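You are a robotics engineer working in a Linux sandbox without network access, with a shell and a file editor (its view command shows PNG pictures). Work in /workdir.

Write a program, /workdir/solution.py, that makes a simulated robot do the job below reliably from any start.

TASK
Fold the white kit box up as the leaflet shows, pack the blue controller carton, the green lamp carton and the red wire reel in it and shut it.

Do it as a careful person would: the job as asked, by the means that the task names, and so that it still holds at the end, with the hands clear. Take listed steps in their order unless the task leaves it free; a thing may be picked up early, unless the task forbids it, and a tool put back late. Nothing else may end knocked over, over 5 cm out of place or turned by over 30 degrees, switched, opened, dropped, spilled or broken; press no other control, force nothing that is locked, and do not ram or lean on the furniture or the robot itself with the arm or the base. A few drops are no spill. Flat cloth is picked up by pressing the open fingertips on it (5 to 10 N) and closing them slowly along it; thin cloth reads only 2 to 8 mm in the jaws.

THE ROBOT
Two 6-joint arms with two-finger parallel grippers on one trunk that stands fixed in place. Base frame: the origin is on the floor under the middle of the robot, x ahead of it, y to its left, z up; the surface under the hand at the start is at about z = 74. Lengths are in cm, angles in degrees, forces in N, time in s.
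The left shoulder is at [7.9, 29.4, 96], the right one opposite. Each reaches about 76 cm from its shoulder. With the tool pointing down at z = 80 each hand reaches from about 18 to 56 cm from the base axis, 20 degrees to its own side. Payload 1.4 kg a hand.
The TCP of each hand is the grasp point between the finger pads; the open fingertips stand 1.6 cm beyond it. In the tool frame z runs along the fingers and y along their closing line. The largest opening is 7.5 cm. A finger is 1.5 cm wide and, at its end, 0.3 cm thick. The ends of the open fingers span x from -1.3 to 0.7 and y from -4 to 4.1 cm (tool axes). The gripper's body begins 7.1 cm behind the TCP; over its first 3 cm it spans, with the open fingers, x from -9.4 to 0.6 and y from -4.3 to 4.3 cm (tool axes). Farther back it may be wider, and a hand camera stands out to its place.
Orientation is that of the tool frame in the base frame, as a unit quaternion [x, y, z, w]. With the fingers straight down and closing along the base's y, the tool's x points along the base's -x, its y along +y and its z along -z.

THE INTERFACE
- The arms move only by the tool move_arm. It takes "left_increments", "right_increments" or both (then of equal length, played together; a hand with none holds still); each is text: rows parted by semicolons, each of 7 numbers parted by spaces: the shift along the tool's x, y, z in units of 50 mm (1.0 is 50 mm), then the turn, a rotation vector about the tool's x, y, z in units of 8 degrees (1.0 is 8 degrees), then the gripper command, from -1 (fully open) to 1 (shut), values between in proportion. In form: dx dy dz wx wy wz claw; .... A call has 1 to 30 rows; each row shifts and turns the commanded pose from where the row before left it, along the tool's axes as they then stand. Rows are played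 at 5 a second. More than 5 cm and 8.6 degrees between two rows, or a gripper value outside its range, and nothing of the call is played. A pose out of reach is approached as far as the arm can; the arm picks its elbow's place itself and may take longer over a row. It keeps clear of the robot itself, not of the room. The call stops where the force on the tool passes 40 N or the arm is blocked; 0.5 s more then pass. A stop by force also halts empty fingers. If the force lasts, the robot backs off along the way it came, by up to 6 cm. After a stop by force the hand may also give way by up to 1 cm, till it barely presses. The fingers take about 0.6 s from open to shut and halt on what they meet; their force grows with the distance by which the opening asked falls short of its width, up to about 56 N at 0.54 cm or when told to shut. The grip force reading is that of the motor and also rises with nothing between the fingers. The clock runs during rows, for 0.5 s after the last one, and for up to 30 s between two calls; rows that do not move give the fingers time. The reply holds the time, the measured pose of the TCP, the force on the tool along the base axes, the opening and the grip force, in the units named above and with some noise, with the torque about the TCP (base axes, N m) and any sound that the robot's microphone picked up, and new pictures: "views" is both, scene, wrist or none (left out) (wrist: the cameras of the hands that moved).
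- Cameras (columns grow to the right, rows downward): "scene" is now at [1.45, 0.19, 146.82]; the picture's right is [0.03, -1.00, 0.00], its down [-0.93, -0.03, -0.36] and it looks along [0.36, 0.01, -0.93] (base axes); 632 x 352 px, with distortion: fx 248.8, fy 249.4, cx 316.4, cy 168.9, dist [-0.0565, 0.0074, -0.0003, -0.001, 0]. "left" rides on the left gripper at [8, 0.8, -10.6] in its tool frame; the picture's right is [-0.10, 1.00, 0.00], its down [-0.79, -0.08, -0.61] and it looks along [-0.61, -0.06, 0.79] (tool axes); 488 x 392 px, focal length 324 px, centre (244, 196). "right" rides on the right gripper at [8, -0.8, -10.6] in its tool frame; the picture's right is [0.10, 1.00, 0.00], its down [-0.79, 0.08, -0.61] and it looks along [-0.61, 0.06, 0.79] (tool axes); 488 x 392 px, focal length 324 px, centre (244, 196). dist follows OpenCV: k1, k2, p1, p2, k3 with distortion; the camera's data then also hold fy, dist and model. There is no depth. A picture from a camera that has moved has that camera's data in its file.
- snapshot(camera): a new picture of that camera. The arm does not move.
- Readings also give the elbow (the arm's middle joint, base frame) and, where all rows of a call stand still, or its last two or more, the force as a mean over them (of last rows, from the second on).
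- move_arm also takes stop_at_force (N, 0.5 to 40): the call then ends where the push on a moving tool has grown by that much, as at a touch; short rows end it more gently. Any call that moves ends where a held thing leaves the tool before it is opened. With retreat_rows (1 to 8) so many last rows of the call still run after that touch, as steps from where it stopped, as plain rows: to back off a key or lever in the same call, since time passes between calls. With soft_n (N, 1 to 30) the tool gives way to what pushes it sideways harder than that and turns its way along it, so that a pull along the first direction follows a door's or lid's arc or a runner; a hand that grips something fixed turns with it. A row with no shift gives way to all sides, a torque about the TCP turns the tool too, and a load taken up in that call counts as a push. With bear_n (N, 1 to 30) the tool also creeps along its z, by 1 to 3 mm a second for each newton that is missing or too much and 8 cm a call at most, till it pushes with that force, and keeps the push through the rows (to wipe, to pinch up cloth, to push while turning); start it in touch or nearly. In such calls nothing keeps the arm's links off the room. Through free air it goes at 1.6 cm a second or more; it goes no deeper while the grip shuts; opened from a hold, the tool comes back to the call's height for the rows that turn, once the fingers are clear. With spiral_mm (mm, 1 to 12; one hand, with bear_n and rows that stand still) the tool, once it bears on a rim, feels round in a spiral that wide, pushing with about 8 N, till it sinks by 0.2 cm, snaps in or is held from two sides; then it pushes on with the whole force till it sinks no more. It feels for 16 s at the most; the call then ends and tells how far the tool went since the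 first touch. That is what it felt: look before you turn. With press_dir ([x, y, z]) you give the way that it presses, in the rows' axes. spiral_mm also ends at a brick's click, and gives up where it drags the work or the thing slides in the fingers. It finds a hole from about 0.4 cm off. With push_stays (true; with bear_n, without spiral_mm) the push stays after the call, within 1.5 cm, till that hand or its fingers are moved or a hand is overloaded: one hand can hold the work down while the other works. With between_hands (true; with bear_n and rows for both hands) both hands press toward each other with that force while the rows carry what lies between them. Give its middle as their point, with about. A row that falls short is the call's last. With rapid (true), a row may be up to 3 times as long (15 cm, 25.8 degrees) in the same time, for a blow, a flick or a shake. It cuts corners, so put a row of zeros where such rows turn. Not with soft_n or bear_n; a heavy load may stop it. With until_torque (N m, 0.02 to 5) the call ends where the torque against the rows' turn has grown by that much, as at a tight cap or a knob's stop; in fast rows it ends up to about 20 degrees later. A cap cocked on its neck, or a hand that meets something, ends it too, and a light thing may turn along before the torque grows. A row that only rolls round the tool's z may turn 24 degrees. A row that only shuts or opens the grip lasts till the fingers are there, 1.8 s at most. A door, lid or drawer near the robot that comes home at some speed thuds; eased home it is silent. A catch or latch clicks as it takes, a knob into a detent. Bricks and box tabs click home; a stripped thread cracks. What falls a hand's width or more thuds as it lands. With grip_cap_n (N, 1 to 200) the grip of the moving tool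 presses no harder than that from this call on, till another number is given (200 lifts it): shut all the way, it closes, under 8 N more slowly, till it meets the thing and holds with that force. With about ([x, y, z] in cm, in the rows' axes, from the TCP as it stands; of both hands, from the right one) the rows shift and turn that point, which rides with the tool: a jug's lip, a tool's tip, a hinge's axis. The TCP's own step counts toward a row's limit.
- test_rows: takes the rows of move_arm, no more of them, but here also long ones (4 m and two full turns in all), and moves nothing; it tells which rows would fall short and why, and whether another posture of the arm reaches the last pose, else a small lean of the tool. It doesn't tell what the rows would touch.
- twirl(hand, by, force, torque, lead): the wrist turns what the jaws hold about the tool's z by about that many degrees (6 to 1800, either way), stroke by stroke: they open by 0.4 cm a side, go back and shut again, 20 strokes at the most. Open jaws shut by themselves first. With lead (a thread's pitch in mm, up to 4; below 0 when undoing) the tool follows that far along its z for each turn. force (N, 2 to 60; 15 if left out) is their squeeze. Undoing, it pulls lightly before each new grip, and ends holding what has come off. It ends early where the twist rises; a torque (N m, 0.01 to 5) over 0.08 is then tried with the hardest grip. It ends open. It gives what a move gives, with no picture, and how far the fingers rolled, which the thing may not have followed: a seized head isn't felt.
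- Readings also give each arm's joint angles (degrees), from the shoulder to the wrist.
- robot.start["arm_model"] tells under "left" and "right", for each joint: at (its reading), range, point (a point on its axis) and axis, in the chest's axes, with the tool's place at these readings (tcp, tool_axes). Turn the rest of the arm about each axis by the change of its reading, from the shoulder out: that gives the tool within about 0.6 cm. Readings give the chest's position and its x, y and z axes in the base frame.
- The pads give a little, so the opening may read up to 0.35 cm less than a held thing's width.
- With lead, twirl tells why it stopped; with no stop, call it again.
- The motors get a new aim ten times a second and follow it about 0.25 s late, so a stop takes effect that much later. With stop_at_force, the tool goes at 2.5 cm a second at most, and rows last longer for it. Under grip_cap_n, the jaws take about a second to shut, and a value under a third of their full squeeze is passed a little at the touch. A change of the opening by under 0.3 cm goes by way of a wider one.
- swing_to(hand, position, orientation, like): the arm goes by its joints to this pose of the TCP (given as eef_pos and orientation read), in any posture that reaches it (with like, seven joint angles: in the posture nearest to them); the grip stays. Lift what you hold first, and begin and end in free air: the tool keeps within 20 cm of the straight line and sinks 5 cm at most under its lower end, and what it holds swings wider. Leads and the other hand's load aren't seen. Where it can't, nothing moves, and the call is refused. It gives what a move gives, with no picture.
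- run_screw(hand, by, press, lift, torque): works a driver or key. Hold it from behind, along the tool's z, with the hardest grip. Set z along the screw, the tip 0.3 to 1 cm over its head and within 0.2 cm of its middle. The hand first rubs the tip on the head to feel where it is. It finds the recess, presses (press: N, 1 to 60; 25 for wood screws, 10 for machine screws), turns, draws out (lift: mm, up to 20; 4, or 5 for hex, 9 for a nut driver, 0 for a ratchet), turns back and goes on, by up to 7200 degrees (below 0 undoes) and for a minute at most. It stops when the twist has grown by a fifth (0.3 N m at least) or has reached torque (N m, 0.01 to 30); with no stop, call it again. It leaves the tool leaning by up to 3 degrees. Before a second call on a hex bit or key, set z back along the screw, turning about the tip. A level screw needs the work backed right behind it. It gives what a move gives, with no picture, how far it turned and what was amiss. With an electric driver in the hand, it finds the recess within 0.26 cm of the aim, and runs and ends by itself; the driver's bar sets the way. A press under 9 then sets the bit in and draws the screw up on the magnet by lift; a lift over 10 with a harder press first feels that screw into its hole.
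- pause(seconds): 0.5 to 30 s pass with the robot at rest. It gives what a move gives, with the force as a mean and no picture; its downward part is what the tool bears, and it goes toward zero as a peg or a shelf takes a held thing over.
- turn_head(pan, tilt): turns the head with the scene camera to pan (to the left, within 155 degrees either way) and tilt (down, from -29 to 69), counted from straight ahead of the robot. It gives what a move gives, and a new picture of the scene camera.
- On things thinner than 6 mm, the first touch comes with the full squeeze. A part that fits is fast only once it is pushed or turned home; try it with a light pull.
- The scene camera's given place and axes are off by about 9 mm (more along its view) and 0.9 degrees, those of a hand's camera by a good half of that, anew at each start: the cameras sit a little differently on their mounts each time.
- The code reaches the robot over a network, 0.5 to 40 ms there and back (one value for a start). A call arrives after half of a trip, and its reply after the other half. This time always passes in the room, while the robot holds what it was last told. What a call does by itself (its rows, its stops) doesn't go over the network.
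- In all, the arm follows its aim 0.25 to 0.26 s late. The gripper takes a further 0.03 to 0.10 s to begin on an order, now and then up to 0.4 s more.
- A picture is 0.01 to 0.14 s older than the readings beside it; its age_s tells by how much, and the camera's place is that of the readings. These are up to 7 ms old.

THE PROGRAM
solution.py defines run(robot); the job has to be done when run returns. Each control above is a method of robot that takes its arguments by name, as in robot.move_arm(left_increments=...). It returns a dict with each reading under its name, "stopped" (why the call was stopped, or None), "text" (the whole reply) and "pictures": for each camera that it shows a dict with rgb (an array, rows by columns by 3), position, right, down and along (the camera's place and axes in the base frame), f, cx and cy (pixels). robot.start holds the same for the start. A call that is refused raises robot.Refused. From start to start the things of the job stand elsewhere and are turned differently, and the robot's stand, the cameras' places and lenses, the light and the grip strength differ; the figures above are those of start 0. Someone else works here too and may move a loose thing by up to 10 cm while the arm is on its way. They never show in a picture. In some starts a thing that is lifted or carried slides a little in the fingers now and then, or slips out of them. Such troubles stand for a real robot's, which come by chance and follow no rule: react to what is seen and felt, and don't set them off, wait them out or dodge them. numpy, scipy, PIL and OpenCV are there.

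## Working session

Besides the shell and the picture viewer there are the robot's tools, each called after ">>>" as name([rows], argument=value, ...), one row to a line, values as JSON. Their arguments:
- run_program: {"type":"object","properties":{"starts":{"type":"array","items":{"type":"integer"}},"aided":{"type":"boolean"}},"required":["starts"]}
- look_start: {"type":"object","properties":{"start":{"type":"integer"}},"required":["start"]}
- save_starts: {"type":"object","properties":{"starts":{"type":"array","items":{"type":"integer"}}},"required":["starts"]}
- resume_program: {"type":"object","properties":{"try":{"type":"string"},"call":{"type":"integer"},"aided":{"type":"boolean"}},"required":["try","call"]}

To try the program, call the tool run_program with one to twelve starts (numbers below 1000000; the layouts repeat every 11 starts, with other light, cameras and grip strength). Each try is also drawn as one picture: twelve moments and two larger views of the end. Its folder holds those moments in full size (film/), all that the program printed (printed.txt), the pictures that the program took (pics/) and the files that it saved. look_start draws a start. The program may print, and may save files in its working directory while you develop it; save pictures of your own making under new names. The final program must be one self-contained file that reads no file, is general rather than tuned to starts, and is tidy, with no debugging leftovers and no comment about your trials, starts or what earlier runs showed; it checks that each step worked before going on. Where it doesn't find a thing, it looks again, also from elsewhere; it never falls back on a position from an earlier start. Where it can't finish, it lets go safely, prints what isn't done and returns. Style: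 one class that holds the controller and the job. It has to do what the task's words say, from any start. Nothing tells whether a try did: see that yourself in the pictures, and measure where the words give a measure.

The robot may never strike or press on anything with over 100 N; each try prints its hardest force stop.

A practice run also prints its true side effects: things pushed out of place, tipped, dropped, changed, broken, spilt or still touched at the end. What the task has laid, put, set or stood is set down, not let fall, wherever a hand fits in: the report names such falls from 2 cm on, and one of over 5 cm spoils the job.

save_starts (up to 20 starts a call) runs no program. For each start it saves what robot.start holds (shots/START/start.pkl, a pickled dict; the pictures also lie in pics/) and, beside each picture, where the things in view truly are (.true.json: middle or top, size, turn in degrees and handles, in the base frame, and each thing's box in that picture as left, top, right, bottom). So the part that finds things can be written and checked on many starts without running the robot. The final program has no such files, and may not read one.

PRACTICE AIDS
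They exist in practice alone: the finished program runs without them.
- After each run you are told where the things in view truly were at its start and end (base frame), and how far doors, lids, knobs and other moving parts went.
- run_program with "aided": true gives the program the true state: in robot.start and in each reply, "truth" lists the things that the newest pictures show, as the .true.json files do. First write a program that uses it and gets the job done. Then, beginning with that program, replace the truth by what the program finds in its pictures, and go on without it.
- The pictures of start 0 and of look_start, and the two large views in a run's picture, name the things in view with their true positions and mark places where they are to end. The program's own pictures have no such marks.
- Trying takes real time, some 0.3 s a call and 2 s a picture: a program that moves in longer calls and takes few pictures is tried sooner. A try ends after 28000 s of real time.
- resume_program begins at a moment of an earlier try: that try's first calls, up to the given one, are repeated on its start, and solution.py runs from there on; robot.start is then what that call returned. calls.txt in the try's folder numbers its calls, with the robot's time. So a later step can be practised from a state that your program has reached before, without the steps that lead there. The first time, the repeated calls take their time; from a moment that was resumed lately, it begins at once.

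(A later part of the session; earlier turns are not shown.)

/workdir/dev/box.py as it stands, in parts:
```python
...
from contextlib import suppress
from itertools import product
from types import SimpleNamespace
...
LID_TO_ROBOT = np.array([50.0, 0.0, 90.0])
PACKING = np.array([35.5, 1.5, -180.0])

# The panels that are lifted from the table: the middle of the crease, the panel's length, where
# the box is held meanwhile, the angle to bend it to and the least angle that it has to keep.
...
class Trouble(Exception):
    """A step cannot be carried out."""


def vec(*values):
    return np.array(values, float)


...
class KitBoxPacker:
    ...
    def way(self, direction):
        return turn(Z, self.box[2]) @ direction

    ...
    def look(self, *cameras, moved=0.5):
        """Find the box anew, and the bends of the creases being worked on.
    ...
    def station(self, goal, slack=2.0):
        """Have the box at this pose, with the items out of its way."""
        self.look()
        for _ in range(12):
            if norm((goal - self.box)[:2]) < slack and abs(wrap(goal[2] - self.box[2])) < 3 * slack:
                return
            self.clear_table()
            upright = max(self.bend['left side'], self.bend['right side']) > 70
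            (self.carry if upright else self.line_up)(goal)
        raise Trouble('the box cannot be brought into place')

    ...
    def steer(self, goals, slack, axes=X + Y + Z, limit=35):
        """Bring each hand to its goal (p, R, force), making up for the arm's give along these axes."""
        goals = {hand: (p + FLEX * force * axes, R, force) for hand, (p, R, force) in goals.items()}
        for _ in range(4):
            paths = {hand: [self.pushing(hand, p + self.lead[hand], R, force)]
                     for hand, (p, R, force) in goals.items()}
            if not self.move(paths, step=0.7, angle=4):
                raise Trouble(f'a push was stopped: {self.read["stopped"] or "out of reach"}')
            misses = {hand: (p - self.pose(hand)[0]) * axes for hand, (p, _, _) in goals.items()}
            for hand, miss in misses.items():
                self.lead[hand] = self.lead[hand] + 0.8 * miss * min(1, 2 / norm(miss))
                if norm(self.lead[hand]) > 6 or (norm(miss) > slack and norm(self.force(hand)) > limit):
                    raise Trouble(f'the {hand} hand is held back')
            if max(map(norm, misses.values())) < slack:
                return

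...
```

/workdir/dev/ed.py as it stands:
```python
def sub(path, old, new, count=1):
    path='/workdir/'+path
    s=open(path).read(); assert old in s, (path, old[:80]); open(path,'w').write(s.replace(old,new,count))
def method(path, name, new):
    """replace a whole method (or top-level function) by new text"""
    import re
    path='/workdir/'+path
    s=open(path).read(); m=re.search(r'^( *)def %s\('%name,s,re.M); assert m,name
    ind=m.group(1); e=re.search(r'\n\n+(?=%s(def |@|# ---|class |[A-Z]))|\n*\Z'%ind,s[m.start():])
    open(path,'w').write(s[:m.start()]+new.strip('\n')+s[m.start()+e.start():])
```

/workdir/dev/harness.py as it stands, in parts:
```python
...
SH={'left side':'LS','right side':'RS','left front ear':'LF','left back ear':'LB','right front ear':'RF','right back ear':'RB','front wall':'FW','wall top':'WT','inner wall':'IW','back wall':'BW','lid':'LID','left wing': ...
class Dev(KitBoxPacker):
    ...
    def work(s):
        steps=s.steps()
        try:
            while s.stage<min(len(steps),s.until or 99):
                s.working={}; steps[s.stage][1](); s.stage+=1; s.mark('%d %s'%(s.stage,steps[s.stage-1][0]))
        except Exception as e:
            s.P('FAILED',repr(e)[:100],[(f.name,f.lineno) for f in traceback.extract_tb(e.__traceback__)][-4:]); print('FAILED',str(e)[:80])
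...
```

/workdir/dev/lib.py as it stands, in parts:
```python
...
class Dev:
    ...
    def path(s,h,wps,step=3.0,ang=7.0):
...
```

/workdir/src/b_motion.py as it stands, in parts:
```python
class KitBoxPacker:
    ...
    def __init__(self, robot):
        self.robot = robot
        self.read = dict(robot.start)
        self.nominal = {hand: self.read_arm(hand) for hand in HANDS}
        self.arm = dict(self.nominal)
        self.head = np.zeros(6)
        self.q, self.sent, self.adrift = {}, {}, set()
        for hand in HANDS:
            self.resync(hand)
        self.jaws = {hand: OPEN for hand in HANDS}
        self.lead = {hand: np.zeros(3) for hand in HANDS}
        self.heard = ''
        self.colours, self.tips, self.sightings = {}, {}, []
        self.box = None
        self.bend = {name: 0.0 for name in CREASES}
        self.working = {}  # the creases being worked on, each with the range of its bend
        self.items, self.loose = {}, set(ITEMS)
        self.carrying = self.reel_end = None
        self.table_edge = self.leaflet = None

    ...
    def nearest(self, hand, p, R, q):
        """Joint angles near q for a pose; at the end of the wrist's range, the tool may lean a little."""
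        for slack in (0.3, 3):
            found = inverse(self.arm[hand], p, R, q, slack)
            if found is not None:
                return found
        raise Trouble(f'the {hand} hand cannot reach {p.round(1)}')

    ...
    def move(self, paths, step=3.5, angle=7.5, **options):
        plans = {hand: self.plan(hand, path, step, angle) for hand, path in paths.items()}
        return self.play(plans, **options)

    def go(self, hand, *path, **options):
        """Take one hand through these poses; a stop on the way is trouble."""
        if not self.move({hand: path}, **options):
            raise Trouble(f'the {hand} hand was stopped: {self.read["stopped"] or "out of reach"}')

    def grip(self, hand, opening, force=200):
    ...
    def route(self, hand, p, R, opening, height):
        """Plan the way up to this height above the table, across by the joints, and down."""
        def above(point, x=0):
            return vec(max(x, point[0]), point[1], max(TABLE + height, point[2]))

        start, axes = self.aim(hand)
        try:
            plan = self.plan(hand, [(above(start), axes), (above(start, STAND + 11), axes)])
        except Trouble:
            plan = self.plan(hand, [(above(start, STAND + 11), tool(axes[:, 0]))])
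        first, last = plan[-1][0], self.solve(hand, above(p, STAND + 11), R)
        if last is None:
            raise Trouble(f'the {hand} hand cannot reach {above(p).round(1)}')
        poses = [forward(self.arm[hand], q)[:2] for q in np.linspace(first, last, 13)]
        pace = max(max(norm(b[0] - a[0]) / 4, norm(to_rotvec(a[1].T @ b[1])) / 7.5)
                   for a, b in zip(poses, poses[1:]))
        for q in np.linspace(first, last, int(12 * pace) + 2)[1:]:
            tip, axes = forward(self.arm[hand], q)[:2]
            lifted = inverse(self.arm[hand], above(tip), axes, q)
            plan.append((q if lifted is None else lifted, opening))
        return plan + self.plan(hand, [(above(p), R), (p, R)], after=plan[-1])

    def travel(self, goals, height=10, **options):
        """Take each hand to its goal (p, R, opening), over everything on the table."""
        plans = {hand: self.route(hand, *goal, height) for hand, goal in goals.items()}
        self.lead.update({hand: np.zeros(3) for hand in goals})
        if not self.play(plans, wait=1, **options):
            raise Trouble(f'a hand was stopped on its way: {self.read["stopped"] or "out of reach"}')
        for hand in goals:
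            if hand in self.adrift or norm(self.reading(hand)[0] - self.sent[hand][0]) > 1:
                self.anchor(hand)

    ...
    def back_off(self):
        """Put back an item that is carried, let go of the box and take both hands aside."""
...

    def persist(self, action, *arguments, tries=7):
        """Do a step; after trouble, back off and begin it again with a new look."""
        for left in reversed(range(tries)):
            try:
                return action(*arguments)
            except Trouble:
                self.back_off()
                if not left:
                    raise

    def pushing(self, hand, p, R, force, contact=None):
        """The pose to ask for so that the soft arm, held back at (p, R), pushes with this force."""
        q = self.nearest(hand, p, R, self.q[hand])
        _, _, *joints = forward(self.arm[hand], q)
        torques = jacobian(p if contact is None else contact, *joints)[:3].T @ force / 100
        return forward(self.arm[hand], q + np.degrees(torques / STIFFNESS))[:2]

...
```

```bash
cd /workdir; cat src/d_items.py src/f_wall.py
```

```text
    def locate(self, *names):
        """Find these items with the head and the hands, if need be from other places."""
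        missing = set(names)
        for station in (None, (27, 38, 0), (27, 24, 90), (42, 22, 0), (27, 26, -90)):
            if station:
                x, y, roll = station
                self.travel({hand: (vec(x, y * SIDE[hand], TABLE + 17), tool(level(180 + roll * SIDE[hand])), OPEN)
                             for hand in HANDS})
            for camera in ('scene', 'right', 'left'):
                view = self.view(camera) if missing else None
                for name in sorted(missing):
                    place = self.find_item(view, name)
                    if place is not None:
                        self.items[name] = place
                        missing.remove(name)
            if not missing:
                return self.retire(*HANDS) if station else None
        raise Trouble('not found: ' + ', '.join(sorted(missing)))

    # ---------------------------------------------------------------- carrying the items

    def obstacles(self, name):
        """Points on the box's edges and on the upper edges of all items but this one."""
        points = [edge_points(panel_frames(self.box, self.bend), np.arange(len(EDGE_POINT)))]
        circle = np.array([level(angle) for angle in range(0, 360, 9)])
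        for other, (x, y, yaw) in self.items.items():
            if other != name:
                rim = circle if other == REEL else circle / abs(circle).max(1, keepdims=True)
                points.append((rim * vec(*ITEMS[other], 0) / 2) @ turn(Z, yaw).T + (x, y, TABLE + ITEM_HEIGHT))
        return np.vstack(points)

    def room_for_fingers(self, name, p, R, opening):
        """Whether the fingers can come down to this pose at an item without meeting anything else."""
        x, y, z = ((self.obstacles(name) - p) @ R).T
        return not ((z < -0.4) & (z - 0.8 < x) & (x < 1.1) & (abs(y) < opening / 2 + 0.5 - 0.18 * z)).any()

    def room_for_item(self, name, place):
        """Whether an item can lie at this place, on the table and clear of walls and other items."""
        x, y, z = ((self.obstacles(name) - (*place[:2], TABLE)) @ turn(Z, place[2])).T
        now = self.items[name]
        return (place[0] > min(self.table_edge + 1, now[0]) and abs(place[1]) < max(40, abs(now[1]) + 0.1)
                and not ((z > 1) & (abs(x) < ITEMS[name][0] / 2) & (abs(y) < ITEMS[name][1] / 2)).any())

    def ground(self, place):
        """The point under an item: on the table, or on the card if it lies on the box."""
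        p = vec(*place[:2], TABLE)
        depth, _ = cast(panel_frames(self.box, self.bend), p + Z, -Z[None])
        return p + CARD * Z * (depth[0] < 1)

    def grasps(self, name, place):
        """The hands and axes that can take an item across its width, the most upright first."""
        p, yaw = self.ground(place) + 0.45 * Z, place[2]
        for lean in (0, 8, -8, 16, -16):
            for hand in sorted(HANDS, key=lambda hand: -SIDE[hand] * p[1]):
                inward = unit((self.arm[hand].point[0] - p) * [1, 1, 0])
                ways = [inward, -X, Y, -Y] if name == REEL else [level(yaw), -level(yaw)]
                for camera in sorted(ways, key=lambda way: -way @ inward):
                    R = tool(camera, camera, lean)
                    if (self.room_for_fingers(name, p, R, ITEMS[name][1] + 1.2)
                            and self.reachable(hand, [(p + z * Z, R) for z in (4.5, 0, 7.5)]) == 3):
                        yield hand, R

    def draw_in(self, name):
        """Press on an item that cannot be grasped where it lies, and slide it to where it can."""
        place = self.items[name]
        top = self.ground(place) + ITEM_HEIGHT * Z
        hand = 'left' if top[1] > 0 else 'right'
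        for length, angle in product((3, 4, 5, 7, 10), sorted(range(-180, 180, 30), key=abs)):
            way = level(angle) * (1 if top[0] < 35 else -1)
            room = [self.room_for_item(name, place + k * way) for k in range(1, length + 2)]
            if not (room == sorted(room) and all(room[-3:])  # it may begin on top of something
                    and all(any(self.grasps(name, place + k * way)) for k in (length - 1.5, length))):
                continue
            for ahead, lean, camera in product((0, 1.2), (15, 30, 0), (-X, -Y * SIDE[hand], Y * SIDE[hand])):
                p, R = top + ahead * way, tool(camera, way, lean)
                if (self.reachable(hand, [(p + 6 * Z, R), (p, R), (p + length * way, R)]) == 3
                        and all(self.room_for_fingers(name, p + k * way + Z / 4, R, 0) for k in range(length + 1))):
                    self.travel({hand: (p + 3 * Z, R, 0)}, height=8, grip_cap_n=200)
                    push = -self.press(hand, p, R, 7) * Z
                    self.go(hand, *[self.pushing(hand, p + k * way, R, push) for k in np.arange(length) + 1.5])
                    self.go(hand, (p + length * way + Z, R), step=0.3)
                    return self.retire(hand)
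        raise Trouble(f'the {name} is out of reach')

    def pick(self, name, choose):
        """Take an item. `choose` turns the possible grasps into a hand, its axes and a plan."""
        hand = None
        for _ in range(5):
            before, last = self.items[name], hand
            choice = choose(self.grasps(name, before))
            hand = choice and choice[0]
            if last not in (None, hand):
                self.retire(last)
            if choice is None:
                self.draw_in(name)
                self.locate(name)
                continue
            hand, R, plan = choice
            self.travel({hand: (vec(*before[:2], TABLE + 6.5), R, OPEN)}, height=8, grip_cap_n=200)
            seen = self.find_item(self.view(hand), name)
            if seen is None:
                self.retire(hand)
                self.locate(name)
                continue
            self.items[name] = seen
            twist = wrap(2 * (seen[2] - before[2])) / 2
            if norm((seen - before)[:2]) < 1.2 and abs(twist) < 8:
                break
        else:
            raise Trouble(f'the {name} cannot be taken')
        p, R = self.ground(seen) + 0.45 * Z, turn(Z, twist) @ R
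        above = p + 2.3 * Z
        if not self.room_for_fingers(name, p, R, OPEN + 1):
            above = p + 5.8 * Z
            self.grip(hand, ITEMS[name][1] + 1.2)
        self.go(hand, (p + self.settle(hand, above, R), R), stop_at_force=14)
        self.grip(hand, 0, 14)
        if abs(self.width(hand) + 0.1 - ITEMS[name][1]) > 0.45:
            raise Trouble(f'the {name} is not between the fingers')
        self.carrying = hand, p, R
        return hand, plan

    def release(self, hand, p, R):
        """Set a held item down with the fingertips at p, let go of it and rise."""
        self.move({hand: [(p, R)]}, step=1, stop_at_force=12)
        p, R = self.aim(hand)
        if p[2] > TABLE + 1.6:
            raise Trouble('something is in the way of the item')
        self.carrying = None
        self.grip(hand, min(OPEN, self.width(hand) + 0.9))
        self.go(hand, (p - 2.5 * R[:, 2], R), (p - 2.5 * R[:, 2] + 5 * Z, R), step=2)

    def parking_place(self, name, grasps):
        """A grasp, and a free place for the item beside the working area with the tool's axes there."""
        obstacles = self.obstacles(name)
        for hand, R in grasps:
            axes = turn(Z, 180 - heading(R[:, 0])) @ R
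            for y, x in product((38, 40.5), np.arange(max(self.table_edge + 7, 29), 52)):
                p = vec(x, y * SIDE[hand], TABLE + 0.55)
                if (np.linalg.norm(obstacles - p, axis=1).min() > 5.8
                        and self.reachable(hand, [(p, axes), (p + 10.5 * Z, axes)]) == 2):
                    return hand, R, (p, axes)
        return None

    def park(self, name):
        hand, (p, R) = self.pick(name, lambda grasps: self.parking_place(name, grasps))
        line, obstacles = np.linspace(self.items[name][:2], p[:2], 20), self.obstacles(name)
        passed = np.linalg.norm(obstacles[:, None, :2] - line, axis=2).min(1) < 7
        height = obstacles[passed, 2].max(initial=TABLE + CARD) - TABLE + 1.5
        self.travel({hand: (vec(*p[:2], TABLE + height), R, 0)}, height=height)
        self.release(hand, p, R)
        self.retire(hand)

    def clear_table(self):
        """Put aside all items that lie where the box is to be worked on, or half hidden by the stand."""
        for _ in range(len(self.loose) + 3):
            self.locate(*self.loose)
            near = [name for name in self.loose if abs(self.items[name][1]) < 34 or self.items[name][0] < 23]
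            if not near:
                return
            self.park(max(near, key=lambda name: abs(self.items[name][1])))
        raise Trouble('the table cannot be cleared')

    # ---------------------------------------------------------------- moving the box

    def slide(self, spots, to):
        """Press on the flat blank at these spots and draw it toward the pose `to`."""
        axes = {hand: tool(-X, SIDE[hand] * Y, 12) for hand in spots}
        self.travel({hand: (spots[hand] + 2 * Z, axes[hand], 0) for hand in spots}, height=7, grip_cap_n=200)
        asked = {hand: self.press(hand, spots[hand], axes[hand], 9) for hand in spots}
        origin, change = self.at(0, 0, 0), to - self.box
        change += (14 * np.sign(change[2]) * Z if len(spots) > 1 else 1.5 * unit(change))  # the arms give
        paths = {hand: [] for hand in spots}
        for part in np.linspace(0, 1, int(norm(change[:2]) + abs(change[2]) / 5) + 3):
            for hand, spot in spots.items():
                p = origin + part * vec(*change[:2], 0) + turn(Z, part * change[2]) @ (spot - origin)
                paths[hand].append(self.pushing(hand, p, axes[hand], -asked[hand] * Z))
        self.move(paths, wait=1)
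        self.move({hand: [(vec(*self.aim(hand)[0][:2], TABLE + 1.3), axes[hand])] for hand in spots}, step=0.3)
        self.box = to
        self.retire(*spots)

    def facing_away(self):
        return vec(max(min(36, self.leaflet - 32), self.table_edge + 6), 0, -90)

    def line_up(self, goal):
        """Slide the flat blank one stroke toward a pose: with one hand to shift it, with two to turn it."""
        shift, spin = (goal - self.box)[:2], wrap(goal[2] - self.box[2])
        middle = self.at(0, 0, CARD)
        if norm(shift) > 6 or abs(spin) < 5:
            hand = 'left' if middle[1] > 0 else 'right'
            spot = middle + 4 * unit((self.arm[hand].point[0] - middle) * [1, 1, 0])
            self.slide({hand: spot}, vec(*goal[:2], self.box[2]))
        else:
            spin = spin / np.ceil(abs(spin) / 46)
            self.slide({hand: middle + 10.5 * SIDE[hand] * level(90 - spin / 2) for hand in HANDS},
                       vec(*goal[:2], self.box[2] + spin))
        self.look(moved=2)

    # ---------------------------------------------------------------- the double front wall

    def raise_wall(self, hand):
        """Stand the front wall up by the edge of the inner wall, and let it sink half way back."""
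        hinge, out, along = self.crease('front wall')

        def arc(angle, radius=None):
            radius = radius or np.interp(angle, [0, 30, 100], [9.5, 9, 8.8])
            lean = np.interp(angle, [0, 40, 70, 100], [42, 38, 25, 15])
            return hinge + radius * raised(out, angle), tool(along, out, lean)

        self.slip_under(hand, 'inner wall', 1.1)
        self.bend['front wall'], self.working = 42, {'front wall': (0, 70), 'inner wall': (0, 50)}
        self.go(hand, *[arc(angle) for angle in range(10, 101, 10)], step=0.7, angle=4, wait=3)
        self.go(hand, *[arc(angle) for angle in (85, 70, 55, 42)], arc(42, 12.5), step=1)
        self.go(hand, (hinge + 9 * out + 14 * Z, tool(along, out, 15)))
        self.look(hand)
        if self.bend['front wall'] < 25:
            raise Trouble('the front wall has not come up')

    def form_top(self, hand):
        """Crease the narrow wall top: grip down to the front wall, lower it and turn the hand up."""
        hinge, out, along = self.crease('front wall')

        def astride(angle, lean, back=0):
            inner = hinge + 4.3 * raised(out, angle) + CARD / 2 * raised(out, angle + 90)
            width = (hinge + 5.1 * raised(out, angle) - inner) @ raised(out, -lean) + CARD / 2
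            R = tool(along, out, lean)
            return inner + width / 2 * raised(out, -lean) - back * R[:, 2], R

        rest = self.bend['front wall']
        lean = 83 - rest
        R = tool(along, out, lean)
        edge = hinge + 5.8 * raised(out, rest) + 4.85 * raised(out, rest + self.bend['inner wall'])
        self.travel({hand: (edge - 3 * R[:, 2], R, 5.5)}, height=11)
        fix = self.settle(hand, edge - 2 * R[:, 2], R)
        hinge += fix
        self.go(hand, (edge + fix + 1.5 * R[:, 2], R), (*astride(rest, lean), 3), step=1.2, wait=1)
        self.grip(hand, 0, 30)
        if self.width(hand) < 0.1:
            raise Trouble('the front wall is not between the fingers')
        self.working = {'front wall': (0, 70), 'wall top': (0, 75)}
        for angle, lean, force in ((30, lean, 5), (22, lean, 9), (15, 40, 10), (13, 28, 10), (12, 15, 10),
                                   (11, 2, 10), (10, -10, 10)):
            self.go(hand, self.pushing(hand, *astride(angle, lean), -force * Z), step=0.5, angle=3)
        self.call('pause', seconds=2)
        self.go(hand, astride(20, -5), astride(35, 0), step=0.7, angle=4)
        self.grip(hand, 3)
        self.bend.update({'front wall': 27, 'wall top': 45, 'inner wall': 17})
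        self.go(hand, astride(42, -5, 3), astride(42, -10, 8), step=1.2)
        self.go(hand, (hinge + 9 * out + 14 * Z, tool(along, out, 15)))
        self.look(hand)
        if self.bend['wall top'] < 25:
            raise Trouble('the wall top is not creased')

    def roll_over(self, hand, holder):
        """Stand the front wall up with the outer finger, and roll the inner wall in with the other."""
        hinge, out, along = self.crease('front wall')

        def standing(angle, width=OPEN, back=0):
            R = tool(along, out, 42)
            outer = hinge + 4.2 * raised(out, angle) - CARD / 2 * raised(out, angle + 90) - back * R[:, 2]
            push = 0.06 * angle * raised(out, angle + 90) * (angle > rest)
            return (*self.pushing(hand, outer - width / 2 * raised(out, -42), R, push, outer), width)

        def hook(roll):
            inner = (hinge + 5.1 * Z + 0.7 * raised(out, 90 + np.interp(roll, [60, 120, 180], [45, 85, 90]))
                     + np.interp(roll, [90, 180], [3.3, 3.9]) * raised(out, 90 + roll) + CARD / 2 * raised(out, roll))
            lean = np.interp(roll, [70, 90, 150], [42, 25, 0])
            width = ((hinge - inner) @ out + CARD / 2) / cos(lean)
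            push = np.interp(roll, [70, 140], [-5, 0]) * out
            return (*self.pushing(hand, inner + width / 2 * raised(out, -lean), tool(along, out, lean), push), width)

        rest = min(self.bend['front wall'] - 5, 20)
        p, R = hinge + 12 * out + 13 * Z, tool(along, out, 42)
        self.travel({hand: (p, R, OPEN)}, height=13)
        hinge += self.settle(hand, *standing(rest, back=7)[:2])
        self.go(hand, *[standing(angle) for angle in np.linspace(rest, 90, 7)], step=1, wait=1)
        self.go(hand, *[standing(90, width) for width in (7, 6.5, 6, 5.5, 5)])
        self.bend.update({'front wall': 48, 'wall top': 48, 'inner wall': 30})
        self.working = {'front wall': (0, 97), 'inner wall': (12, 70)}
        for roll in range(70, 181, 10):
            self.go(hand, hook(roll), step=0.6, angle=5, grip_cap_n=30)
            if roll < 150 and self.force(hand)[2] > 18:
                raise Trouble('an ear is in the way of the inner wall')
            if roll == 130:
                self.lift_off(holder)
        self.grip(hand, 0, 30)
        for _ in range(8):
            if self.force(hand)[2] < 1.5 or self.width(hand) < 1.1:
                break
            p, R = self.aim(hand)
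            self.go(hand, (p + 0.3 * Z, R), wait=3)
        self.grip(hand, 0, 45)
        self.bend['inner wall'] = 55

    def latch(self, hand):
        """Press the clamped double wall down and rock it inward till its tabs are home in the floor."""
        _, out, along = self.crease('front wall')
        p = self.pose(hand)[0]

        def rock(lean, force, opening=0):
            R = tool(along, out, lean)
            with suppress(Trouble):  # at the end of the wrist's range
                self.move({hand: [(*self.pushing(hand, p + 3 * (Z + R[:, 2]), R, -force * Z), opening)]}, wait=1)

        for lean in (*range(0, -25, -4), -12, 0, *range(-8, -29, -4)):
            rock(lean, 18)
            if self.heard.count('click') >= 2:
                break
        for lean in np.linspace(lean, max(lean - 16, -36), 5)[1:]:
            rock(lean, 18)
        self.call('pause', seconds=2)
        rock(lean + 4, 6)
        rock(lean + 10, 0, 4.5)
        self.go(hand, (p, tool(along)))
        self.grip(hand, OPEN)
        self.go(hand, (p + 4.5 * Z, tool(along)), step=1)
        self.go(hand, (p + 11 * Z, tool(along)))
        if 'click' not in self.heard:
            raise Trouble('the tabs have not clicked into the floor')
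        self.bend.update({'front wall': 90, 'wall top': 86, 'inner wall': 94})
        self.working = {'front wall': (0, 97)}
        self.call('pause', seconds=4)
        self.look(hand, moved=1)
        if self.bend['front wall'] < 75:
            self.bend.update({'wall top': 48, 'inner wall': 55})
            raise Trouble('the front wall has sprung open')
        self.bend.update({'front wall': 90, 'left front ear': 90, 'right front ear': 90})

    def fold_front(self):
        hand, holder = 'left', 'right'
        self.station(LID_TO_RIGHT, 3)
        flat = self.bend['front wall'] < 25 and self.bend['wall top'] < 25
        for enough in (13, 13, 10, 10):
            if flat and self.bend['inner wall'] < enough:
                self.pinch(hand, 'inner wall')
        self.retire(hand)
        self.hold(holder, (0, 0.4, CARD), 24, 29)
        if flat:
            self.raise_wall(hand)
        if self.bend['wall top'] < 25:
            self.form_top(hand)
        if self.bend['front wall'] < 75:
            self.heard = ''
        self.roll_over(hand, holder)
        self.latch(hand)
        self.retire(hand)
```

```bash
cd /workdir; cat src/g_pack.py src/h_lid.py; cat dev/harness.py; cat dev/wrapper.py; cat dev/ed.py; cat dev/sum.sh
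```

```text
    # ---------------------------------------------------------------- the lid's panels and the packing

    def fold_flap(self):
        self.station(LID_TO_RIGHT, 3)
        self.fold_up('right', 'flap')

    def fold_wing(self, side):
        self.station(LID_TO_ROBOT, 1.4)
        self.fold_up(OTHER[side], side + ' wing')

    def packing_pose(self, name, hand, R):
        """The pose in which a hand that has taken an item with the axes R sets it down in the box."""
        x, y = PLACES[name]
        camera = self.way({BLUE: -SIDE[hand] * Y, GREEN: X, REEL: self.reel_end * Y}[name])
        return self.at(x, 0.25 + self.reel_end * y, CARD + 0.5), turn(Z, heading(camera) - heading(R[:, 0])) @ R

    def packing_grasp(self, name, grasps):
        for hand, R in grasps:
            p, axes = self.packing_pose(name, hand, R)
            if self.reachable(hand, [(p + 7 * Z, axes), (p, axes)]) == 2:
                return hand, R, R
        return None

    def inside(self, name, place):
        """Whether an item lies on the box's floor, clear of where the wings and the flap go."""
        x, y, _ = (vec(*place[:2], TABLE) - self.at(0, 0, 0)) @ turn(Z, self.box[2])
        half = vec(*ITEMS[name]) / 2
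        reach = half if name == REEL else abs(turn(Z, place[2] - self.box[2])[:2, :2]) @ half
        return abs(x) + reach[0] < 8.0 and abs(y - 0.4) + reach[1] < 5.8

    def pack(self, name):
        self.station(PACKING)
        self.locate(*self.loose)
        self.reel_end = self.reel_end or -np.sign(self.items[REEL][1])
        hand, taken = self.pick(name, lambda grasps: self.packing_grasp(name, grasps))
        p, R = self.packing_pose(name, hand, taken)
        self.travel({hand: (vec(*p[:2], TABLE + 6.9), R, 0)}, height=6.9)
        self.check_place(hand)
        view, tip = self.view(hand), self.pose(hand)[0]
        cv2.circle(view.mask, project(view, tip).astype(int).tolist(), 130, 0, -1)  # also look at the fingertips
        seen = self.find_item(view, name, tip[2] - TABLE - 0.45)
        if seen is None or norm(seen[:2] - tip[:2]) > 2.5:
            raise Trouble(f'the {name} has shifted in the fingers')
        p, R = self.packing_pose(name, hand, taken)
        along = level(heading(R[:, 0]))
        p -= along * (along[:2] @ (seen[:2] - tip[:2]))
        self.release(hand, p + self.settle(hand, p + 6.1 * Z, R), R)
        seen = self.find_item(self.view(hand), name, CARD)
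        self.retire(hand)
        if seen is None:
            seen = self.find_item(self.view('scene'), name, CARD)
        if seen is None or not self.inside(name, seen):
            raise Trouble(f'the {name} does not lie in its place in the box')
        self.items[name] = seen
        self.loose.remove(name)

    # ---------------------------------------------------------------- the lid

    def lift_lid(self, hand):
        """Lift the lid by a wing, which breaks the back wall's crease, and let it sink back."""
        hinge, out = self.at(0, 6.65, CARD / 2), self.way(Y)

        def wing(angle):
            inward = turn(raised(out, angle), -8)  # so that the wing is left leaning in, not out
            p = hinge + self.way(8.2 * X) + 11.5 * raised(out, angle) + inward @ (1.7 * raised(out, angle + 90))
            return p, inward @ tool(out)

        p, R = wing(self.bend['back wall'])
        self.travel({hand: (p - 4.5 * R[:, 2], R, 3.5)}, height=9)
        self.go(hand, (p + self.settle(hand, p - 3.3 * R[:, 2], R), R), stop_at_force=12)
        self.working['back wall'] = 0, 97
        self.grip(hand, 0, 12)
        self.go(hand, *[wing(angle) for angle in np.linspace(self.bend['back wall'], 58, 8)],
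                step=1.2, holding=True)
        self.call('pause', seconds=1.5)
        self.bend['back wall'] = 20
        self.go(hand, *[wing(angle) for angle in np.linspace(58, 24, 4)], step=1.2)
        self.grip(hand, 3)
        p, R = wing(24)
        self.go(hand, (p - 4.5 * R[:, 2], R), (self.at(6, 24, 16), tool(out + self.way(X), out, 20)))
        self.look(hand)

    def on_lid(self, angle, push=0.0):
        """The pose and the force of the open hand, one fingertip on the lid that stands at this angle.

        The other fingertip comes down well behind the back wall, and from 144 degrees on it backs
        that wall against a push on the flap.
        """
        out = self.way(Y)
        normal, lean = raised(out, angle + 90), min(44, 188 - angle)
        radius = np.interp(angle, [100, 112, 122, 134, 143, 148, 182], [7.5, 5.8, 4.9, 5.6, 6.1, 6.75, 7.3])
        tip = (self.at(0, 6.65, CARD / 2) + 5.1 * raised(out, min(angle, 90)) + radius * raised(out, angle)
               - 0.2 * normal)
        force = (19 / 7 if angle > 90 else 19 / 12) * normal
        force -= max(0, push + force @ out) * out
        return tip + OPEN / 2 * raised(out, -lean), tool(self.way(X), out, lean), force

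    def on_flap(self, angle, bend):
        """The pose and the force of a fingertip that keeps the flap bent, clear of the front wall."""
        out = self.way(Y)
        corner = self.at(0, 6.65, 5.25) + 12.25 * raised(out, angle)
        radius, normal = min(3.0, corner[2] - TABLE - 6.4), raised(out, angle + bend + 90)
        p = corner + radius * raised(out, angle + bend) - 0.35 * normal
        return p, tool(self.way(X), -out, 35), 0.1 * max(0, bend - 58) * normal

    def swing_lid(self, hand):
        """Get under the lid, stand the back wall up and bring the lid over the box."""
        hinge, out = self.at(0, 6.65, CARD / 2), self.way(Y)
        R = tool(self.way(X), out, 42)

        def flank(angle, width=0):
            p = hinge + 17.15 * raised(out, angle) + 4 * R[:, 2] - (0.96 + width / 2) * raised(out, 138)
            return p, R, width

        self.travel({hand: (self.at(0, 30, 12), R, 0)}, height=16, grip_cap_n=200)
        p = flank(18)[0]
        self.go(hand, (p + 5 * out, R), (p, R), step=2)
        self.bend.update({'back wall': 51, 'lid': 50})
        self.go(hand, *[flank(angle) for angle in (30, 40, 50, 58)],
                *[flank(58, width) for width in np.linspace(1, OPEN, 7)], step=1.2)
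        self.lead[hand] = np.zeros(3)
        self.follow(hand, *[self.on_lid(angle) for angle in (70, 80, 90, 100, 112)])
        for angle in (122, 134, 143):
            self.steer({hand: self.on_lid(angle)}, 0.6, limit=15)

    def tuck(self, hand, pusher):
        """Bend the flap in with one hand, so that it passes inside the front wall as the lid comes down."""
        out = self.way(Y)
        p, R, _ = self.on_flap(148, 15)
        held, axes = self.pose(hand)
        self.go(hand, (held + 0.7 * Z, axes), (self.at(0, -11, 8), R), (self.at(0, -11, 13), R), step=1)
        self.lead[hand] = self.settle(hand, p, R)
        for angle, bend in ((148, 50), (148, 65), (148, 80), (148, 92), (149, 102), (152, 105), (156, 105),
                            (160, 104), (163, 102), (166, 98)):
            goal, give = self.on_flap(angle, bend), np.interp(angle, [156, 163], [0, 4])
            self.steer({hand: goal, pusher: self.on_lid(angle + give, goal[2] @ out)}, 0.5, limit=15)
        self.go(hand, (self.pose(hand)[0] - 2 * out + 0.5 * Z, R), (self.at(0, -14, 11), R), step=1)

    def press_lid(self, hand):
        for angle in (174, 180, 185):
            self.steer({hand: self.on_lid(angle)}, 0.6, limit=17)
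        self.call('pause', seconds=3)
        p, R = self.aim(hand)
        self.go(hand, (p + 0.5 * self.way(Y) + 5 * Z, R), step=1)

    def lid_angle(self):
        """The lid's angle from lying open, by a new look; once swung over, it is shut or sprung back."""
        if self.bend['back wall'] > 35:
            view, (x, y, _) = self.view('scene'), self.box
            around = grid(x - 9, x + 12, y - 14, y + 14, TABLE + ITEM_HEIGHT, 0.5)
            blue = resample(view, self.coloured(view, BLUE), around).sum() * 0.5 ** 2
            if blue < 0.55 * np.prod(ITEMS[BLUE]):  # the lid hides the carton
                self.bend.update({'back wall': 88, 'lid': 94, 'flap': 86})
            else:
                guesses = [{**self.bend, 'back wall': wall, 'lid': lid, 'flap': 62}
                           for wall, lid in ((0, 0), (20, 0), (49, 5), (49, 22), (49, 38), (49, 55))]
                self.bend = max(guesses, key=lambda bend: self.search_box(view, range(-12, 13, 3), bend)[0])
            self.working = {'back wall': (0, 97), 'lid': (0, 100)}
        self.look()
        return self.bend['back wall'] + self.bend['lid']

    def shut_lid(self):
        hand, holder = 'right', 'left'
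        angle = self.lid_angle()
        if angle < 160:
            self.station(PACKING, 4)
            if self.bend['back wall'] < 12:
                self.hold(holder, (PLACES[BLUE][0] + 0.8, 2, CARD + ITEM_HEIGHT), 18, 25)
                self.lift_lid(hand)
                self.lift_off(holder)
            if self.bend['back wall'] < 8:
                raise Trouble('the lid has not come up')
            self.hold(holder, (0, -6.3, 5.4), 26, 32, 4 * self.way(Y))
            self.swing_lid(hand)
            self.tuck(holder, hand)
        else:
            p, R, _ = self.on_lid(angle - 5)
            self.travel({hand: (p + 1.6 * self.way(Y), R, OPEN)}, height=12)
        self.press_lid(hand)
        self.retire(*HANDS)
        self.call('pause', seconds=10)
        if self.lid_angle() < 175:
            raise Trouble('the lid does not stay shut')
"""dev wrapper: logs against truth, checkpoints and resume"""
import sys,glob,pickle,time,traceback,os
sys.path.insert(0,'/workdir/dev')
from box import *
np.set_printoptions(precision=2,suppress=True,linewidth=200)
SH={'left side':'LS','right side':'RS','left front ear':'LF','left back ear':'LB','right front ear':'RF','right back ear':'RB','front wall':'FW','wall top':'WT','inner wall':'IW','back wall':'BW','lid':'LID','left wing':'LW','right wing':'RW','flap':'FL'}
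class Dev(KitBoxPacker):
    last={}; until=None; watch=(); verbose=False
    def __init__(s,robot):
        s.f=open('log.txt','a'); s.t0=time.time()
        if 'arm_model' in robot.start and robot.start['clock']<0.01:
            s.n=0; s.T={}; s.stage=0; super().__init__(robot); s.note(robot.start)
        else:
            key=(round(robot.start['clock'],1),tuple(robot.start['left_eef_pos']),tuple(robot.start['right_eef_pos'])); best=None
            for f in sorted(glob.glob('/workdir/runs/*/ck*.key')):
                k=pickle.load(open(f,'rb')); d=abs(k[0]-key[0])+norm(np.subtract(k[1],key[1]))+norm(np.subtract(k[2],key[2]))
                if best is None or d<=best[0]: best=d,f
            forced=best[0]>=0.6
            if forced: best=99,s.ckpt
            s.__dict__.update(pickle.load(open(best[1][:-4]+'.pkl','rb'))); s.robot=robot; s.P('resumed',best); s.__dict__.setdefault('lead',{h:np.zeros(3) for h in HANDS}); s.__dict__.setdefault('loose',set(ITEMS)); s.__dict__.setdefault('working',{}); s.__dict__.setdefault('carrying',None); s.__dict__.setdefault('reel_end',None); s.__dict__.setdefault('adrift',set(HANDS)); s.bend={k:v*(abs(v)>3.9) for k,v in s.bend.items()}
            if forced:
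                s.read.update(robot.start); s.note(robot.start)
                for h in HANDS: s.resync(h); s.jaws[h]=s.width(h)
    def P(s,*a): print(s.n,*a,file=s.f,flush=True)
    def note(s,r):
        for t in r.get('truth') or []:
            s.T[t['name'].replace('white kit box ','').replace('lid wing','wing').replace('lid flap','flap').replace('white kit box','box')]=t
    def call(s,control,**kw):
        r=super().call(control,**kw); s.last=kw; s.n+=1; s.note(r)
        if control!='snapshot':
            for l in r['text'].split('\n'):
                if not l.startswith(('clock','left_','right_','chest','head pan','left joints','right joints','stops so far')): s.P('  !',l[:170])
        if s.verbose and control!='snapshot' and kw.get('seconds')!=0.5: s.rep(sys._getframe(1).f_code.co_name)
        return r
    def rep(s,tag=''):
        st=[f.name for f in traceback.extract_stack() if f.filename.endswith('box.py') and f.name not in('call','play','move','go','persist')]
        b=s.T.get('box'); t=' '
        for h in HANDS if s.box is not None else ():
            p,R=s.pose(h); Rb=turn(Z,s.box[2])
            if p[2]<TABLE+14 and (h+'_increments' in s.last or 'seconds' in s.last or not s.verbose): t+='%s%s F%s w%.1f '%(h[0],((p-s.at(0,0,0))@Rb).round(1),(s.force(h)@Rb).round(0).astype(int),s.width(h))
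        s.P('/'.join(st[-2:])+t+' '.join('%s=%.0f'%(SH[k],s.T[k]['now']) for k in s.watch if k in s.T and abs(s.T[k]['now'])>1.5),*(['B%.1f,%.1f,%d t%d'%(*b['centre'][:2],b['yaw'],b['tilt'])] if b else []))
    def view(s,name):
        v=super().view(name)
        pickle.dump(dict(name=v.name,p=v.p,R=v.R,lens=v.lens,dist=v.dist,mask=v.mask,rgb=v.rgb.astype(np.uint8),colours=s.colours[name],box=s.box,bend=dict(s.bend),T=dict(s.T)),open('v%04d.pkl'%s.n,'wb')); return v
    def compare(s):
        b=s.T.get('box')
        t='box %s'%s.box.round(1)+(' err %s'%vec(*(s.box[:2]-b['centre'][:2]),wrap(s.box[2]-b['yaw'])).round(1) if b else '')
        return t+' '+' '.join('%s=%.0f%s'%(SH[k],v,'(%.0f)'%s.T[k]['now'] if k in s.T and abs(v-s.T[k]['now'])>2.5 else '') for k,v in s.bend.items() if abs(v)>3 or abs(s.T.get(k,{'now':0})['now'])>3)
    def look(s,*a,**kw):
        f=super().look(*a,**kw); s.P('look',''.join(c[0] for c in a),'%.2f'%f.share,s.compare()); return f
    def survey(s):
        super().survey(); s.P('survey',s.compare(),'edge',s.table_edge,'leaflet',s.leaflet)
    def calibrate(s):
        t=time.time(); super().calibrate(); s.P('calibrated',s.compare(),len(s.sightings[-1][1]),'tips',[len(v) for v in s.tips.values()],'%.0fs'%(time.time()-t),*[(s.nominal[h].at-s.arm[h].at).round(1) for h in HANDS])
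    def find_item(s,view,name,height=0.):
        p=super().find_item(view,name,height); t=s.T.get(name)
        s.P('item',name[:4],view.name[0],None if p is None else p.round(1),'' if p is None or not t else 'err %s'%vec(*(p[:2]-t['centre'][:2]),0 if name==REEL else wrap(2*(p[2]-t['yaw']))/2).round(1)); return p
    def persist(s,action,*a,**kw):
        def logged(*a):
            try: return action(*a)
            except Trouble as e:
                s.P('TROUBLE',e,[f.name for f in traceback.extract_tb(e.__traceback__)][1:]); s.rep()
                if getattr(s,'strict',False): raise RuntimeError(e)
                raise
        return super().persist(logged,*a,**kw)
    def mark(s,tag):
        s.call('pause',seconds=0.5); s.P('MARK',tag,'clock',s.read['clock'],'real %.0f'%(time.time()-s.t0))
        pickle.dump((round(s.read['clock'],1),tuple(s.read['left_eef_pos']),tuple(s.read['right_eef_pos'])),open('ck%04d.key'%s.n,'wb'))
        d={k:v for k,v in s.__dict__.items() if k not in('robot','f','t0','until','watch','verbose','strict')}; d['read']={k:v for k,v in s.read.items() if k not in('pictures','truth')}
        pickle.dump(d,open('ck%04d.pkl'%s.n,'wb'))
    def work(s):
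        steps=s.steps()
        try:
            while s.stage<min(len(steps),s.until or 99):
                s.working={}; steps[s.stage][1](); s.stage+=1; s.mark('%d %s'%(s.stage,steps[s.stage-1][0]))
        except Exception as e:
            s.P('FAILED',repr(e)[:100],[(f.name,f.lineno) for f in traceback.extract_tb(e.__traceback__)][-4:]); print('FAILED',str(e)[:80])
class Dropper(Dev):
    """lets items go on the way into the box: drops = {name: [(x, y in box frame), ...]}"""
    drops={}
    def travel(s,goals,height=10,**kw):
        name=sys._getframe(1).f_locals.get('name')
        if s.carrying and sys._getframe(1).f_code.co_name=='pack' and s.drops.get(name):
            (hand,(p,R,o)),=goals.items(); x,y,spin=s.drops[name].pop(0)
            super().travel({hand:(s.at(x,y,6.9),turn(Z,spin)@R,0)},height); s.carrying=None
            s.move({hand:[(*s.aim(hand),OPEN)]},wait=4); s.view('scene'); t=s.T[name]
            s.P('DROPPED',name[:4],(x,y),'->',((np.array(t['centre'])-s.at(0,0,0))@turn(Z,s.box[2])).round(1),'tilt',t['tilt'],'yaw',t['yaw'])
            raise Trouble('simulated slip')
        return super().travel(goals,height,**kw)
class Redo(Dev):
    """gives up after the first tucks, to try the second attempt at the lid"""
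    fails=1
    def press_lid(s,hand):
        if s.fails>0:
            s.fails-=1; raise Trouble('simulated jam')
        super().press_lid(hand)
    early=0
    def on_flap(s,angle,bend):
        if angle>=160 and s.early>0:
            s.early-=1; raise Trouble('simulated early jam')
        return super().on_flap(angle,bend)
import sys; sys.path.insert(0,'/workdir/dev')
from harness import *
def run(robot):
    s=Dev(robot); s.verbose=True; s.watch=list(SH); s.work()
def sub(path, old, new, count=1):
    path='/workdir/'+path
    s=open(path).read(); assert old in s, (path, old[:80]); open(path,'w').write(s.replace(old,new,count))
def method(path, name, new):
    """replace a whole method (or top-level function) by new text"""
    import re
    path='/workdir/'+path
    s=open(path).read(); m=re.search(r'^( *)def %s\('%name,s,re.M); assert m,name
    ind=m.group(1); e=re.search(r'\n\n+(?=%s(def |@|# ---|class |[A-Z]))|\n*\Z'%ind,s[m.start():])
    open(path,'w').write(s[:m.start()]+new.strip('\n')+s[m.start()+e.start():])
#!/bin/bash
for d in /workdir/runs/$1_*; do echo "== $(basename $d) $(grep MARK $d/log.txt | tail -1)"; grep -E "TROUBLE|FAILED" $d/log.txt | cut -c1-${2:-150}; done
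```

```bash
cd /workdir; grep -h TROUBLE runs/08[0-9]_*/log.txt runs/09*_*/log.txt | sed -E 's/^[0-9]+ TROUBLE //; s/\[ *[-0-9. ]+\]//' | cut -c1-150 | sort | uniq -c | sort -rn | head -50; grep -l "reach" runs/08[0-9]_*/log.txt runs/09*_*/log.txt; cat dev/earreach.py
```

```text
      8 the right hand is held back ['shut_lid', 'swing_lid', 'steer']
      7 the right front ear is out of reach ['fold_ears', 'turn_ear']
      7 the red wire reel has shifted in the fingers ['pack']
      7 the flap does not stay up ['fold_flap', 'fold_up']
      7 a hand was stopped on its way: out of reach ['pack', 'pick', 'draw_in', 'travel']
      6 not found: red wire reel ['pack', 'locate']
      5 the right hand is held back ['shut_lid', 'press_lid', 'press_lid', 'steer']
      3 something is in the way of the item ['pack', 'release']
      3 simulated jam ['shut_lid', 'press_lid']
      2 the right hand was stopped: stopped in row 2 (right hand): the force on the tool changed by as much as was asked; the commanded pose now lies on the r
      2 the right hand was stopped: stopped in row 1 (right hand): the force on the tool changed by as much as was asked; the commanded pose now lies on the r
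      2 simulated slip ['pack', 'travel']
      2 simulated early jam ['shut_lid', 'tuck', 'on_flap']
      1 the right hand is held back ['shut_lid', 'press_lid', 'steer']
      1 the right hand finds nothing to press on ['clear_table', 'park', 'pick', 'draw_in', 'press']
      1 the right hand cannot reach  ['fold_side', 'fold_up', 'pinch', 'move', 'plan']
      1 the red wire reel is not between the fingers ['pack', 'pick']
      1 the red wire reel is not between the fingers ['clear_table', 'park', 'pick']
      1 the left hand was stopped: stopped in row 1 (left hand): the force on the tool changed by as much as was asked; the commanded pose now lies on the row
      1 the green lamp carton is out of reach ['pack', 'pick', 'draw_in']
      1 the green lamp carton is not between the fingers ['clear_table', 'park', 'pick']
      1 the green lamp carton cannot be taken ['pack', 'pick']
      1 the blue controller carton is not between the fingers ['pack', 'pick']
      1 the blank has moved ['calibrate', 'calibrate']
      1 a hand was stopped on its way: stopped in row 8 (right hand): the held thing left the tool; the commanded pose is now the measured one ['pack', 'trave
      1 a hand was stopped on its way: stopped in row 7 (right hand): the held thing left the tool; the commanded pose is now the measured one ['clear_table',
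      1 a hand was stopped on its way: stopped in row 17 (left hand): the held thing left the tool; the commanded pose is now the measured one ['pack', 'trave
      1 a hand was stopped on its way: stopped in row 16 (right hand): the held thing left the tool; the commanded pose is now the measured one ['pack', 'trav
      1 a hand was stopped on its way: stopped in row 15 (left hand): the held thing left the tool; the commanded pose is now the measured one ['pack', 'trave
      1 a hand was stopped on its way: stopped in row 13 (left hand): the held thing left the tool; the commanded pose is now the measured one ['pack', 'trave
      1 a hand was stopped on its way: stopped in row 12 (right hand): the held thing left the tool; the commanded pose is now the measured one ['pack', 'trav
      1 a hand was stopped on its way: stopped in row 12 (left hand): the held thing left the tool; the commanded pose is now the measured one ['pack', 'trave
runs/080_start45/log.txt
runs/081_start48/log.txt
runs/081_start57/log.txt
runs/082_start57/log.txt
runs/094_start109/log.txt
import sys,glob,pickle
sys.path.insert(0,'/workdir/dev')
from box import *
from multiprocessing import Pool
def load(f):
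    s=KitBoxPacker.__new__(KitBoxPacker); s.__dict__.update(pickle.load(open(f,'rb'))); return s
def counts(s,hand,name,peak=160):
    _, crease, out, outline = PANELS[name]
    def held(angle, way):
        axes, origin = (part[NAMES.index(name)] for part in panel_frames(s.box, {**s.bend, name: angle}))
        spot = np.sign(outline[0][0]) * 11.4 * X + crease + (3.3 if way < 0 else 4.6) * out
        return origin + axes @ spot, tool(way * axes @ out)
    angles = np.linspace(s.bend[name], peak, 18)
    return [s.reachable(hand, [held(a, way) for a in angles]) for way in (1,-1)]
def one(f):
    s=load(f); o=[]
    for x in (35,36,37,38,39,40,41):
        s.box=vec(x,3,-180); s.bend.update({'left side':87,'right side':87}); r=[]
        for hand,end in (('left','front'),('right','back')):
            for side in HANDS:
                n=f'{side} {end} ear'; s.bend[n]=-27; r.append(max(counts(s,hand,n)))
        o.append('/'.join(map(str,r)))
    return f[14:],o,(s.arm['left'].point[0]-s.nominal['left'].point[0]).round(1)
if __name__=='__main__':
    fs=[sorted(glob.glob(d+'/ck*.pkl'))[0] for d in sorted(glob.glob('/workdir/runs/094_*')+glob.glob('/workdir/runs/089_*'))]
    with Pool(2) as p:
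        for r in p.map(one,fs): print(*r)
```

```bash
cd /workdir; python3 - <<'E'
import sys; sys.path.insert(0,'dev')
from ed import *
sub('src/a_head.py','''    """A step cannot be carried out."""
''','''    """A step cannot be carried out."""


class OutOfReach(Trouble):
    """A hand does not get to where a step needs it."""
''')
sub('src/a_head.py','''PACKING = np.array([35.5, 1.5, -180.0])
''','''PACKING = np.array([35.5, 1.5, -180.0])
SHIFTS = np.array([(0, 0, 0), (2.5, 0, 0), (-2.5, 0, 0), (2, 3, 0), (2, -3, 0)])  # from these, if they do not
''')
sub('src/b_motion.py',"raise Trouble(f'the {hand} hand cannot reach {p.round(1)}')","raise OutOfReach(f'the {hand} hand cannot reach {p.round(1)}')")
sub('src/b_motion.py',"raise Trouble(f'the {hand} hand cannot reach {above(p).round(1)}')","raise OutOfReach(f'the {hand} hand cannot reach {above(p).round(1)}')")
sub('src/b_motion.py','''    def go(self, hand, *path, **options):
        """Take one hand through these poses; a stop on the way is trouble."""
        if not self.move({hand: path}, **options):
            raise Trouble(f'the {hand} hand was stopped: {self.read["stopped"] or "out of reach"}')
''','''    def halted(self, what):
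        """The trouble to raise where rows were not played to their end."""
        reason = self.read['stopped']
        return Trouble(f'{what} was stopped: {reason}') if reason else OutOfReach(f'{what} fell short')

    def go(self, hand, *path, **options):
        """Take one hand through these poses; a stop on the way is trouble."""
        if not self.move({hand: path}, **options):
            raise self.halted(f'the {hand} hand')
''')
sub('src/b_motion.py','''raise Trouble(f'a hand was stopped on its way: {self.read["stopped"] or "out of reach"}')''',"raise self.halted('a hand on its way')")
sub('src/e_fold.py','''raise Trouble(f'a push was stopped: {self.read["stopped"] or "out of reach"}')''',"raise self.halted('a push')")
sub('src/e_fold.py',"raise Trouble(f'the {name} is out of reach')","raise OutOfReach(f'the {name} is out of reach')")
sub('src/d_items.py',"raise Trouble(f'the {name} is out of reach')","raise OutOfReach(f'the {name} is out of reach')")
method('src/b_motion.py','persist','''    def persist(self, action, *arguments, tries=7):
        """Do a step; after trouble, back off and begin it again with a new look.

        Where the hands fall short time and again, the box is put in a slightly different place.
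        """
        self.shift, shifts = np.zeros(3), cycle(SHIFTS)
        for left in reversed(range(tries)):
            try:
                return action(*arguments)
            except Trouble as trouble:
                self.back_off()
                if not left:
                    raise
                if isinstance(trouble, OutOfReach):
                    self.shift = next(shifts)
''')
sub('src/a_head.py','from itertools import product','from itertools import cycle, product')
sub('src/b_motion.py','''        self.box = None
''','''        self.box, self.shift = None, np.zeros(3)
''')
sub('src/e_fold.py','''        """Have the box at this pose, with the items out of its way."""
''','''        """Have the box at this pose, with the items out of its way."""
        if self.shift.any():
            goal, slack = goal + self.shift, min(slack, 1.5)
''')
sub('dev/harness.py',"s.__dict__.setdefault('reel_end',None);","s.__dict__.setdefault('reel_end',None); s.__dict__.setdefault('shift',np.zeros(3));")
E
python3 dev/build.py; grep -n "except Trouble\|suppress(Trouble)" dev/box.py | head -20; grep -n "station" src/*.py; cat solution.py; grep MARK runs/094_start109/log.txt
```

```text
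441:        with suppress(Trouble):
560:        except Trouble:
592:        with suppress(Trouble):
595:            with suppress(Trouble):
599:                with suppress(Trouble):
614:            with suppress(Trouble):
631:            except Trouble as trouble:
1607:            with suppress(Trouble):  # at the end of the wrist's range
1865:            except Trouble as trouble:
src/c_vision.py:181:        stations = ((0, 6, 15, 0, 0), (-6, 9, 8, 0, 35), (5, 5, 10, -70, 0), (-4, 0, 9, 30, -10),
src/c_vision.py:190:            for x, y, z, roll, lean in stations:
src/d_items.py:4:        for station in (None, (27, 38, 0), (27, 24, 90), (42, 22, 0), (27, 26, -90)):
src/d_items.py:5:            if station:
src/d_items.py:6:                x, y, roll = station
src/d_items.py:17:                return self.retire(*HANDS) if station else None
src/e_fold.py:39:    def station(self, goal, slack=2.0):
src/e_fold.py:203:        self.station(self.facing_away(), 4)
src/e_fold.py:240:        self.station(LID_TO_RIGHT, 3)
src/f_wall.py:133:        self.station(LID_TO_RIGHT, 3)
src/g_pack.py:5:        self.station(LID_TO_RIGHT, 3)
src/g_pack.py:9:        self.station(LID_TO_ROBOT, 1.4)
src/g_pack.py:33:        self.station(PACKING)
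src/h_lid.py:111:            self.station(PACKING, 4)
src/y_job.py:7:        self.persist(self.station, self.facing_away())
import sys; sys.path.insert(0,'/workdir/dev')
from harness import *
def run(robot):
    s=Dev(robot); s.verbose=True; s.watch=list(SH); s.work()
157 MARK 1 make room clock 257.2 real 309
243 MARK 2 fold the left side clock 390.3 real 481
301 MARK 3 fold the right side clock 475.8 real 601
```

```bash
cd /workdir; cat > solution.py <<'E'
import sys; sys.path.insert(0,'/workdir/dev')
from harness import *
def run(robot):
    s=Dev(robot); s.verbose=True; s.watch=list(SH); s.until=7; s.work()
E
```

```text
(no output)
```

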